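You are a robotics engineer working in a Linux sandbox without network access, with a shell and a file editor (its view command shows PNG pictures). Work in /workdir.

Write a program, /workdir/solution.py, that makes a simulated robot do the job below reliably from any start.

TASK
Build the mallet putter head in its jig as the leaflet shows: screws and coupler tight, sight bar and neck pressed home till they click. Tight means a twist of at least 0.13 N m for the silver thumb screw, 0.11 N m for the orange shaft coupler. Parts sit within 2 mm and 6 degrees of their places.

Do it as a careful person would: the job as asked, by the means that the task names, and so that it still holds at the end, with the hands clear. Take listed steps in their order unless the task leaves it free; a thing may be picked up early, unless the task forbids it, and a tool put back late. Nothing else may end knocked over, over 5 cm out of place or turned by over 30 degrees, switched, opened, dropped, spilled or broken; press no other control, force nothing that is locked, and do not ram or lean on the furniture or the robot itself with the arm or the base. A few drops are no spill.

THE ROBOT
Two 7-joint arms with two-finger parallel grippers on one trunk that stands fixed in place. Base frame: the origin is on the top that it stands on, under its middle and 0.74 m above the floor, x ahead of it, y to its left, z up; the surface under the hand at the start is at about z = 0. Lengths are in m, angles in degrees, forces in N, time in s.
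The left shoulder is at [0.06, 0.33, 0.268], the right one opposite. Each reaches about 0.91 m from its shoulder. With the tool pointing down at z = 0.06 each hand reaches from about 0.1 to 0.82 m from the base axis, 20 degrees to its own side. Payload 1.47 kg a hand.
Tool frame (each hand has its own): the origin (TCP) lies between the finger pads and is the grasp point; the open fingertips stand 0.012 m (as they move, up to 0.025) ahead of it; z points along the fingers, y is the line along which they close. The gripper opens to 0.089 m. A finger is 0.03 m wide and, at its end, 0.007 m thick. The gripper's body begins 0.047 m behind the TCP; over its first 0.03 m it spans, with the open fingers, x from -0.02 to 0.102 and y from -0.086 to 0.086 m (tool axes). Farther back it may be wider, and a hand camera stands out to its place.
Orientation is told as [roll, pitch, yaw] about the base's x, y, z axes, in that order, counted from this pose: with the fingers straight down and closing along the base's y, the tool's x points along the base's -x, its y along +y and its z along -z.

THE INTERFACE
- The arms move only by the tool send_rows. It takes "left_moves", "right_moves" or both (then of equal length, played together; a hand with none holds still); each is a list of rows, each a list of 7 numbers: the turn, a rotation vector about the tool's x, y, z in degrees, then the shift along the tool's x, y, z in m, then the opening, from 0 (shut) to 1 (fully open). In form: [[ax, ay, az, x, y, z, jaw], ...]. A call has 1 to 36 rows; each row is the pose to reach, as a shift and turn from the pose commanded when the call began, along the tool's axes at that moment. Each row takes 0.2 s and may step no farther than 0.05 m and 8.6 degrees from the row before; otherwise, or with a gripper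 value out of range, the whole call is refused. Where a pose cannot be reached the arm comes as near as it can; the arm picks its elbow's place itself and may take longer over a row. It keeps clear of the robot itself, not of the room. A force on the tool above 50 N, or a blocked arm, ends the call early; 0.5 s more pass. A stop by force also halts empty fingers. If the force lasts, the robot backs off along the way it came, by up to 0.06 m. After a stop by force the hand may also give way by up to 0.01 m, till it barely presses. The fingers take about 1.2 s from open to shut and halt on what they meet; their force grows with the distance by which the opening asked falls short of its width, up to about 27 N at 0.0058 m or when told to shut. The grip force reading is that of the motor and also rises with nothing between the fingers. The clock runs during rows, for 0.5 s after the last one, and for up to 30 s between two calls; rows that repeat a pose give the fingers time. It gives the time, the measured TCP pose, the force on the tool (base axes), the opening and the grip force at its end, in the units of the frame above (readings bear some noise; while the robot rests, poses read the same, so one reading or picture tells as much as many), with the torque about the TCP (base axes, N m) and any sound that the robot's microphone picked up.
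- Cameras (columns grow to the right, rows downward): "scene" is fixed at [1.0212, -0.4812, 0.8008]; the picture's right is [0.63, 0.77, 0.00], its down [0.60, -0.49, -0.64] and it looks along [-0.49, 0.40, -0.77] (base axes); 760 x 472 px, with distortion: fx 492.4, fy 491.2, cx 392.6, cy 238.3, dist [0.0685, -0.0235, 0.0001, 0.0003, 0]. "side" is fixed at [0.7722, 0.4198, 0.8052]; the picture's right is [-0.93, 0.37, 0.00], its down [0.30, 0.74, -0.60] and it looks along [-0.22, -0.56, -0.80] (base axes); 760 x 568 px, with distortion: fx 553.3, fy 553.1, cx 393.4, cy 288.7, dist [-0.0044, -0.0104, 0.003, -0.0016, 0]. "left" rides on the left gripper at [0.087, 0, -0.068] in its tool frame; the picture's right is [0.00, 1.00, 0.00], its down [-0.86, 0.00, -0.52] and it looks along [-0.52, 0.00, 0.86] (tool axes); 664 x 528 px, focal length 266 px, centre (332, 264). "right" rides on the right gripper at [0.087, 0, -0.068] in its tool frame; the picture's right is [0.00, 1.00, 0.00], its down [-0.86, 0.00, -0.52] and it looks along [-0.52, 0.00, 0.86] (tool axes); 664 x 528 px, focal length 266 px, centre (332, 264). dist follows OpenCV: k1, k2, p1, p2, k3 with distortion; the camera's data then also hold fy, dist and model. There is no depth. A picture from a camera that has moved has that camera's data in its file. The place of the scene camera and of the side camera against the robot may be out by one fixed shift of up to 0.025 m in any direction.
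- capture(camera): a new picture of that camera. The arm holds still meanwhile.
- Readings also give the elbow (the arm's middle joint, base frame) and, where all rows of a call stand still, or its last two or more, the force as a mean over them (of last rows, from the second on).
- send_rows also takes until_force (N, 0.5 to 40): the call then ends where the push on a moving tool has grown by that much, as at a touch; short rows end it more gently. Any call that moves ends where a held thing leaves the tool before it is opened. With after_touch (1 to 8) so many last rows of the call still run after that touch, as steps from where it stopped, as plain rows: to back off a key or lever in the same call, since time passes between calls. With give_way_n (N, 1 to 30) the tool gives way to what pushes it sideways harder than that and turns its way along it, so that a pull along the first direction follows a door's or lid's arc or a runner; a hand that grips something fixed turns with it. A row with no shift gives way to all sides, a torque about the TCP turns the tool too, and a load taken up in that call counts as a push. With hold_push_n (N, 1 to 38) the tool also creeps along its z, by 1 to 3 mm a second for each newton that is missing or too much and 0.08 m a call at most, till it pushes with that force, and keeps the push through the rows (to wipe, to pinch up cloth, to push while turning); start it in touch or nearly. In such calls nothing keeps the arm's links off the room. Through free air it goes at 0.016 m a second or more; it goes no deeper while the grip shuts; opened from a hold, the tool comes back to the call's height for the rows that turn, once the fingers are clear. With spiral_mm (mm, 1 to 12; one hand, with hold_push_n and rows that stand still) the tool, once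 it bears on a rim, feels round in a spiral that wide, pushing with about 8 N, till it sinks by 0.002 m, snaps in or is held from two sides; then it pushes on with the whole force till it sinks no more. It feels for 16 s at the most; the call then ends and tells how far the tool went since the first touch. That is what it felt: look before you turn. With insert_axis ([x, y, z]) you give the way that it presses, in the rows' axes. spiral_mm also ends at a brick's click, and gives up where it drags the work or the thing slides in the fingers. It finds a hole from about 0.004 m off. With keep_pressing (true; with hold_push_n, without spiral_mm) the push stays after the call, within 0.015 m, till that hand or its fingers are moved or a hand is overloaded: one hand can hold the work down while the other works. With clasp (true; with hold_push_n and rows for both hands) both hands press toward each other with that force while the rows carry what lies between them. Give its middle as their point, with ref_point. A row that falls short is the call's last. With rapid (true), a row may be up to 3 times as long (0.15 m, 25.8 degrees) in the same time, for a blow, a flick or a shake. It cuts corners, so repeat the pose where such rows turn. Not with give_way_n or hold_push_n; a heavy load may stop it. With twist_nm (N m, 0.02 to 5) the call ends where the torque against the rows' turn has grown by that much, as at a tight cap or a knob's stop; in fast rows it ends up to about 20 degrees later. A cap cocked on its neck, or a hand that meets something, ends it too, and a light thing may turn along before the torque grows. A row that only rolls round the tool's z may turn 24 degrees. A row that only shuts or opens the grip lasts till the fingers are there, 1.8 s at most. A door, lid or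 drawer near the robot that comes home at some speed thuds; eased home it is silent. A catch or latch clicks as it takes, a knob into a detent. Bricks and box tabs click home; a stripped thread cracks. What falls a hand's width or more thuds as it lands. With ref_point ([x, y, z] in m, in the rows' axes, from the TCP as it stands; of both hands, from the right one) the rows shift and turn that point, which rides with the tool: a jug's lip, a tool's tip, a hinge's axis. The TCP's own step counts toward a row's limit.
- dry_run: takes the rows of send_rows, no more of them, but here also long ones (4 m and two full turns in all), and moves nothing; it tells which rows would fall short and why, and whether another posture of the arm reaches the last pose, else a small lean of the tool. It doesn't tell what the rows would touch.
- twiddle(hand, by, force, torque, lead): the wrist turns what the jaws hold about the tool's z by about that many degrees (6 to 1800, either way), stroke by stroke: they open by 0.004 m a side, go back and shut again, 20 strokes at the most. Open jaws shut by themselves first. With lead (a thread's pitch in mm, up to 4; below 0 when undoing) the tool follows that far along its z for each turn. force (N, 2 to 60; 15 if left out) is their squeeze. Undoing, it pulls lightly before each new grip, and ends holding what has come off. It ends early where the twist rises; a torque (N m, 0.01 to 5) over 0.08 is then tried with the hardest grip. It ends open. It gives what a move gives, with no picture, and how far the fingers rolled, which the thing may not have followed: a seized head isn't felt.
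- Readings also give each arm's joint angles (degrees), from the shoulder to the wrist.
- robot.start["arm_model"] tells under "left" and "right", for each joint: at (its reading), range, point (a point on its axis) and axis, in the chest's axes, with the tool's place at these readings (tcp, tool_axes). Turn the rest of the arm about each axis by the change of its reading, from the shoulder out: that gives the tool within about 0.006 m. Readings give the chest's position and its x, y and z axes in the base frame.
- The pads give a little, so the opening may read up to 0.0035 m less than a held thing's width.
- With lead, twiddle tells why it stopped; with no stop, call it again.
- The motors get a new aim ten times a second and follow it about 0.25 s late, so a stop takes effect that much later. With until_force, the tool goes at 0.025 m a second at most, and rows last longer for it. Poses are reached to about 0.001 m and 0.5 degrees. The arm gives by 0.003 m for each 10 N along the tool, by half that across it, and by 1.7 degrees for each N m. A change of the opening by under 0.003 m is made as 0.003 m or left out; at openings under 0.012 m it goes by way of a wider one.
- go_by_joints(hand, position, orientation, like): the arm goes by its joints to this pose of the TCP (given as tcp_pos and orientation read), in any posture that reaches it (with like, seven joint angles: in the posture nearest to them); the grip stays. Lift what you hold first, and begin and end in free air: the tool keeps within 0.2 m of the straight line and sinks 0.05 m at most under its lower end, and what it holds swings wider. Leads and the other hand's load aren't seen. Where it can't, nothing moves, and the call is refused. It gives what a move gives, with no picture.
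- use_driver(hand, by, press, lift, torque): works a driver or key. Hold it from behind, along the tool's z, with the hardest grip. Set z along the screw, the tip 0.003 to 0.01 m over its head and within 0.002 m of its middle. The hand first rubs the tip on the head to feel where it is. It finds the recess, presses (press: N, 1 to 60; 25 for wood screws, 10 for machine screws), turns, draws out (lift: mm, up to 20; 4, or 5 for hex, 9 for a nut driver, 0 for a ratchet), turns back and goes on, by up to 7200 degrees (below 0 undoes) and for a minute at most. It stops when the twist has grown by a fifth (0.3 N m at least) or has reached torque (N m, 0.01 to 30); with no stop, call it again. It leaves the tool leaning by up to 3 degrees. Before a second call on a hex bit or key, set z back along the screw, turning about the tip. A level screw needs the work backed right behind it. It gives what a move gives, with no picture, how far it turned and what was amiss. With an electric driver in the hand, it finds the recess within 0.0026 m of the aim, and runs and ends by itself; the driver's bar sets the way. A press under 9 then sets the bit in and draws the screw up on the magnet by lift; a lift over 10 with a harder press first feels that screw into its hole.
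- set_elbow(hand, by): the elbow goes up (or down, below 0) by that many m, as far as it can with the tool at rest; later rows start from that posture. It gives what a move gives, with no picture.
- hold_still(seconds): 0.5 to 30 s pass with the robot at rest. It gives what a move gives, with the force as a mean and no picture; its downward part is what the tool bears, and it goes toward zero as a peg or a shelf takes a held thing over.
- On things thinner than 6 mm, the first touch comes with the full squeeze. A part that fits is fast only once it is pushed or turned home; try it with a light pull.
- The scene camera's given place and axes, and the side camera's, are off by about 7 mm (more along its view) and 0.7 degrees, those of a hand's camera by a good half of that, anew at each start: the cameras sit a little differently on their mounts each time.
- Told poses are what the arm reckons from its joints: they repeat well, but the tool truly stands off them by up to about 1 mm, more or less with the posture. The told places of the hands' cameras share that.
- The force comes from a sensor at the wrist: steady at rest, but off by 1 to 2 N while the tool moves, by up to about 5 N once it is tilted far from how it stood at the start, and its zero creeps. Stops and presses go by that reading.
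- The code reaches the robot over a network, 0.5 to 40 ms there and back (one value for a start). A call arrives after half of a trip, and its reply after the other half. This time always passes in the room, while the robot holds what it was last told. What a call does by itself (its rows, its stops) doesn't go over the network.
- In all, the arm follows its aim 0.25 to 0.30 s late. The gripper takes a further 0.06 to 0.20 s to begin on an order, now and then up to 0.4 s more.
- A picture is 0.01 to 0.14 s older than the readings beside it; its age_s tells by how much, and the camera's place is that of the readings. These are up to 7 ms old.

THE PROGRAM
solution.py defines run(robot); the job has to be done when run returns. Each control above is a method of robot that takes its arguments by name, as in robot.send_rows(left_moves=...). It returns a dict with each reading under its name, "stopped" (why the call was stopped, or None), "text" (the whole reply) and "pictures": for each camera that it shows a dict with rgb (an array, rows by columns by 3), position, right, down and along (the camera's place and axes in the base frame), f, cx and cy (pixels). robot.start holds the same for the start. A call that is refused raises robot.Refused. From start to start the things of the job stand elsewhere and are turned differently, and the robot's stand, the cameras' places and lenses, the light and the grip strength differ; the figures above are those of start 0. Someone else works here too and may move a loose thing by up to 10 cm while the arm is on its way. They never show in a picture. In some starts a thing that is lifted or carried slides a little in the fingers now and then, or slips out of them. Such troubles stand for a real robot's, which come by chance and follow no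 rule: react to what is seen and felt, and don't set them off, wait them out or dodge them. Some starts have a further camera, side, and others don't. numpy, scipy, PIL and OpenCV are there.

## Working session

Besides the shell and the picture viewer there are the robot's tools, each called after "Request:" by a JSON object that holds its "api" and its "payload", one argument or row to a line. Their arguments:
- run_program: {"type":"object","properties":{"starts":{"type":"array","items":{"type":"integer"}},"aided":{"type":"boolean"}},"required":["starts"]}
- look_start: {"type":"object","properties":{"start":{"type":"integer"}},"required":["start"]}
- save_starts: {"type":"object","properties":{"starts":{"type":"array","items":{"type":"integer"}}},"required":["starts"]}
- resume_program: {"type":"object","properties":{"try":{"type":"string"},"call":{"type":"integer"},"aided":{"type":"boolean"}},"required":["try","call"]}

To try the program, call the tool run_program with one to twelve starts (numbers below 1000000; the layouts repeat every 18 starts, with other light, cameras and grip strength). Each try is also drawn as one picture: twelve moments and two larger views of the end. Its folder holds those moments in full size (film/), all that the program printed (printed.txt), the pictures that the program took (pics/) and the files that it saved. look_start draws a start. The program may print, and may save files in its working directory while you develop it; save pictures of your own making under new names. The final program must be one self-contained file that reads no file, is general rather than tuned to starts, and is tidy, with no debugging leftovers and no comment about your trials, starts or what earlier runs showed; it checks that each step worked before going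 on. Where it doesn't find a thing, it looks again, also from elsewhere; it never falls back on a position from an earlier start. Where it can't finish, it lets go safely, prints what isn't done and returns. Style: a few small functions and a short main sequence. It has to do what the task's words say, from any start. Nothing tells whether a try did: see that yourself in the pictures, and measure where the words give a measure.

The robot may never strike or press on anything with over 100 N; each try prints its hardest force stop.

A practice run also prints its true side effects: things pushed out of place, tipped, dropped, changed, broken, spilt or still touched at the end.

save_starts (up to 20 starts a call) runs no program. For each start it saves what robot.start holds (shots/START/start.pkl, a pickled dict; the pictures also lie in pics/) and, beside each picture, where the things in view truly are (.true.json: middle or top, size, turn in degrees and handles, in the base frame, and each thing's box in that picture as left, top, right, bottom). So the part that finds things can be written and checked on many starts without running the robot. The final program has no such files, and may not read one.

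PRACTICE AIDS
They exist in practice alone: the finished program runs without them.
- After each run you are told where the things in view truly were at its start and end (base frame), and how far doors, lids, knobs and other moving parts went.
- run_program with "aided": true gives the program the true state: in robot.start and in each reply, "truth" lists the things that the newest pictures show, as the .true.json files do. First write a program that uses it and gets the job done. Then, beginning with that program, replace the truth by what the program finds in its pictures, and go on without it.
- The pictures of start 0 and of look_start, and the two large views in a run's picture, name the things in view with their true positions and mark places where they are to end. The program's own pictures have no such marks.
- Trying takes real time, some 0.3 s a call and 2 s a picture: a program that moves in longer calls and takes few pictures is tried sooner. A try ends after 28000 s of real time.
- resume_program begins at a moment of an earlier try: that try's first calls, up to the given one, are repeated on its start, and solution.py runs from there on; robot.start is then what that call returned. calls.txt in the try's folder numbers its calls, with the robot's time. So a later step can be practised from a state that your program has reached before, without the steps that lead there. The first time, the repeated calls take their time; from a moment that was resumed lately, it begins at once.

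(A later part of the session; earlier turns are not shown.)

View /workdir/runs/030_start152/film.png

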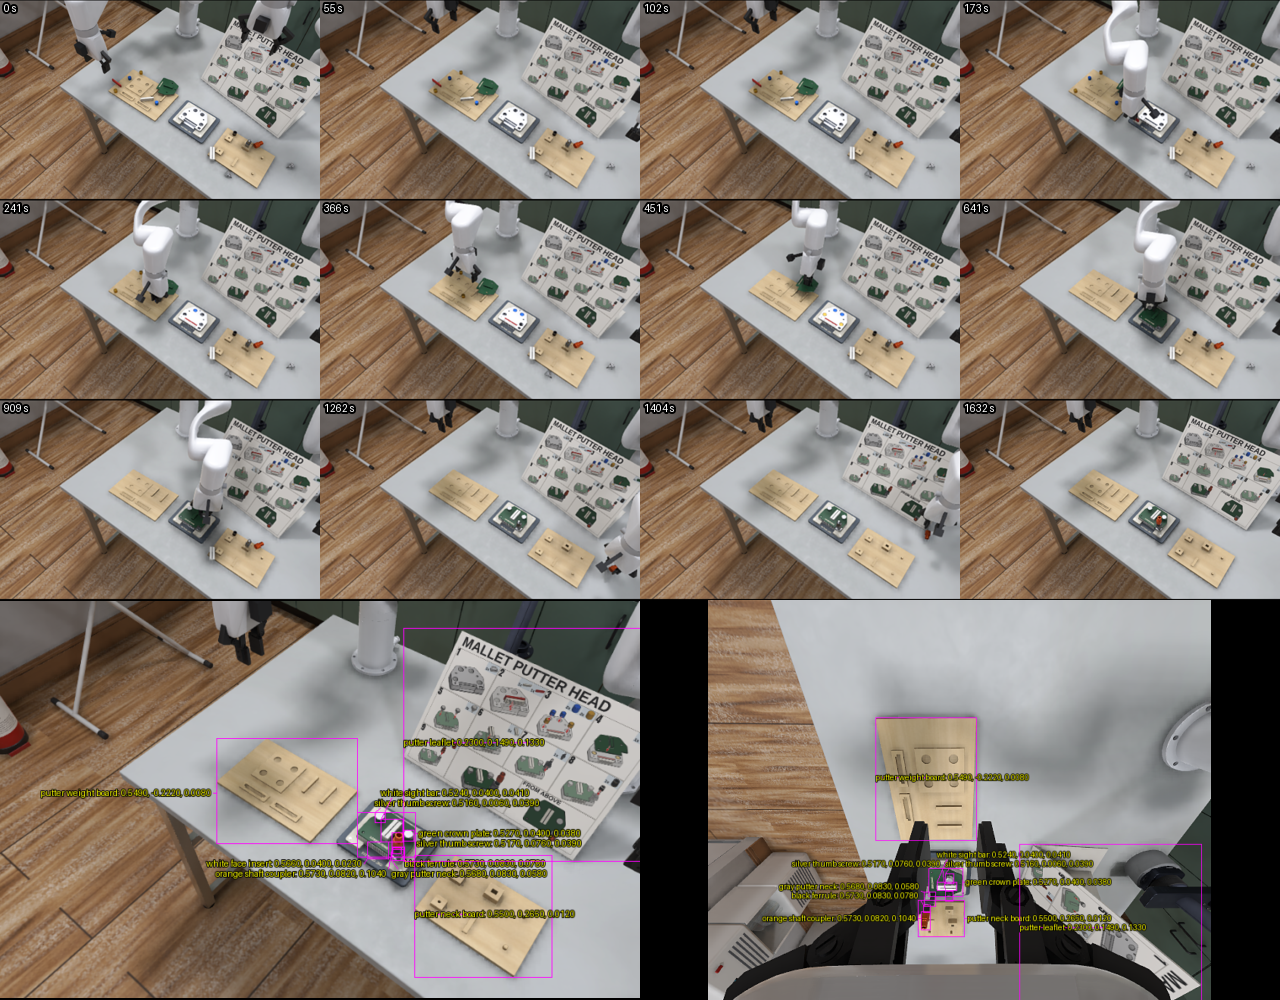

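```bash
cd /workdir; cmp solution.py runs/030_start155/solution.py && cmp solution.py runs/028_start138/solution.py && echo "identical to the tested file"; grep -n "print(\|open(\|^import\|^from" solution.py; cat runs/028_start1*/printed.txt runs/030_start1*/printed.txt | sort | uniq -c
```

```text
identical to the tested file
7:import collections
8:import contextlib
9:import copy
10:import functools
11:import itertools
12:import operator
13:import re
15:import cv2
16:import numpy as np
17:from scipy.spatial.transform import Rotation
1505:                print(f'Trying again, as {trouble}.')
1524:        print(f'Stopped, as {trouble}. Not done:', ', '.join(part.name for part in job.parts if not part.home))
      2 Trying again, as the blue weight slipped out of the fingers.
      1 Trying again, as the coupler is no longer where it was.
      1 Trying again, as the coupler slipped out of the fingers.
      1 Trying again, as the crown slipped out of the fingers.
      1 Trying again, as the damper slipped out of the fingers.
      3 Trying again, as the fingers missed the coupler.
      3 Trying again, as the fingers missed the thumb screw.
      1 Trying again, as the gold weight is no longer where it was.
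      2 Trying again, as the gold weight slipped out of the fingers.
      1 Trying again, as the neck is not in its seat.
      1 Trying again, as the neck slipped out of the fingers.
      1 Trying again, as the right hand did not get where it was to go.
      1 Trying again, as the thumb screw is no longer between the fingers.
      2 Trying again, as the thumb screw slipped out of the fingers.
```

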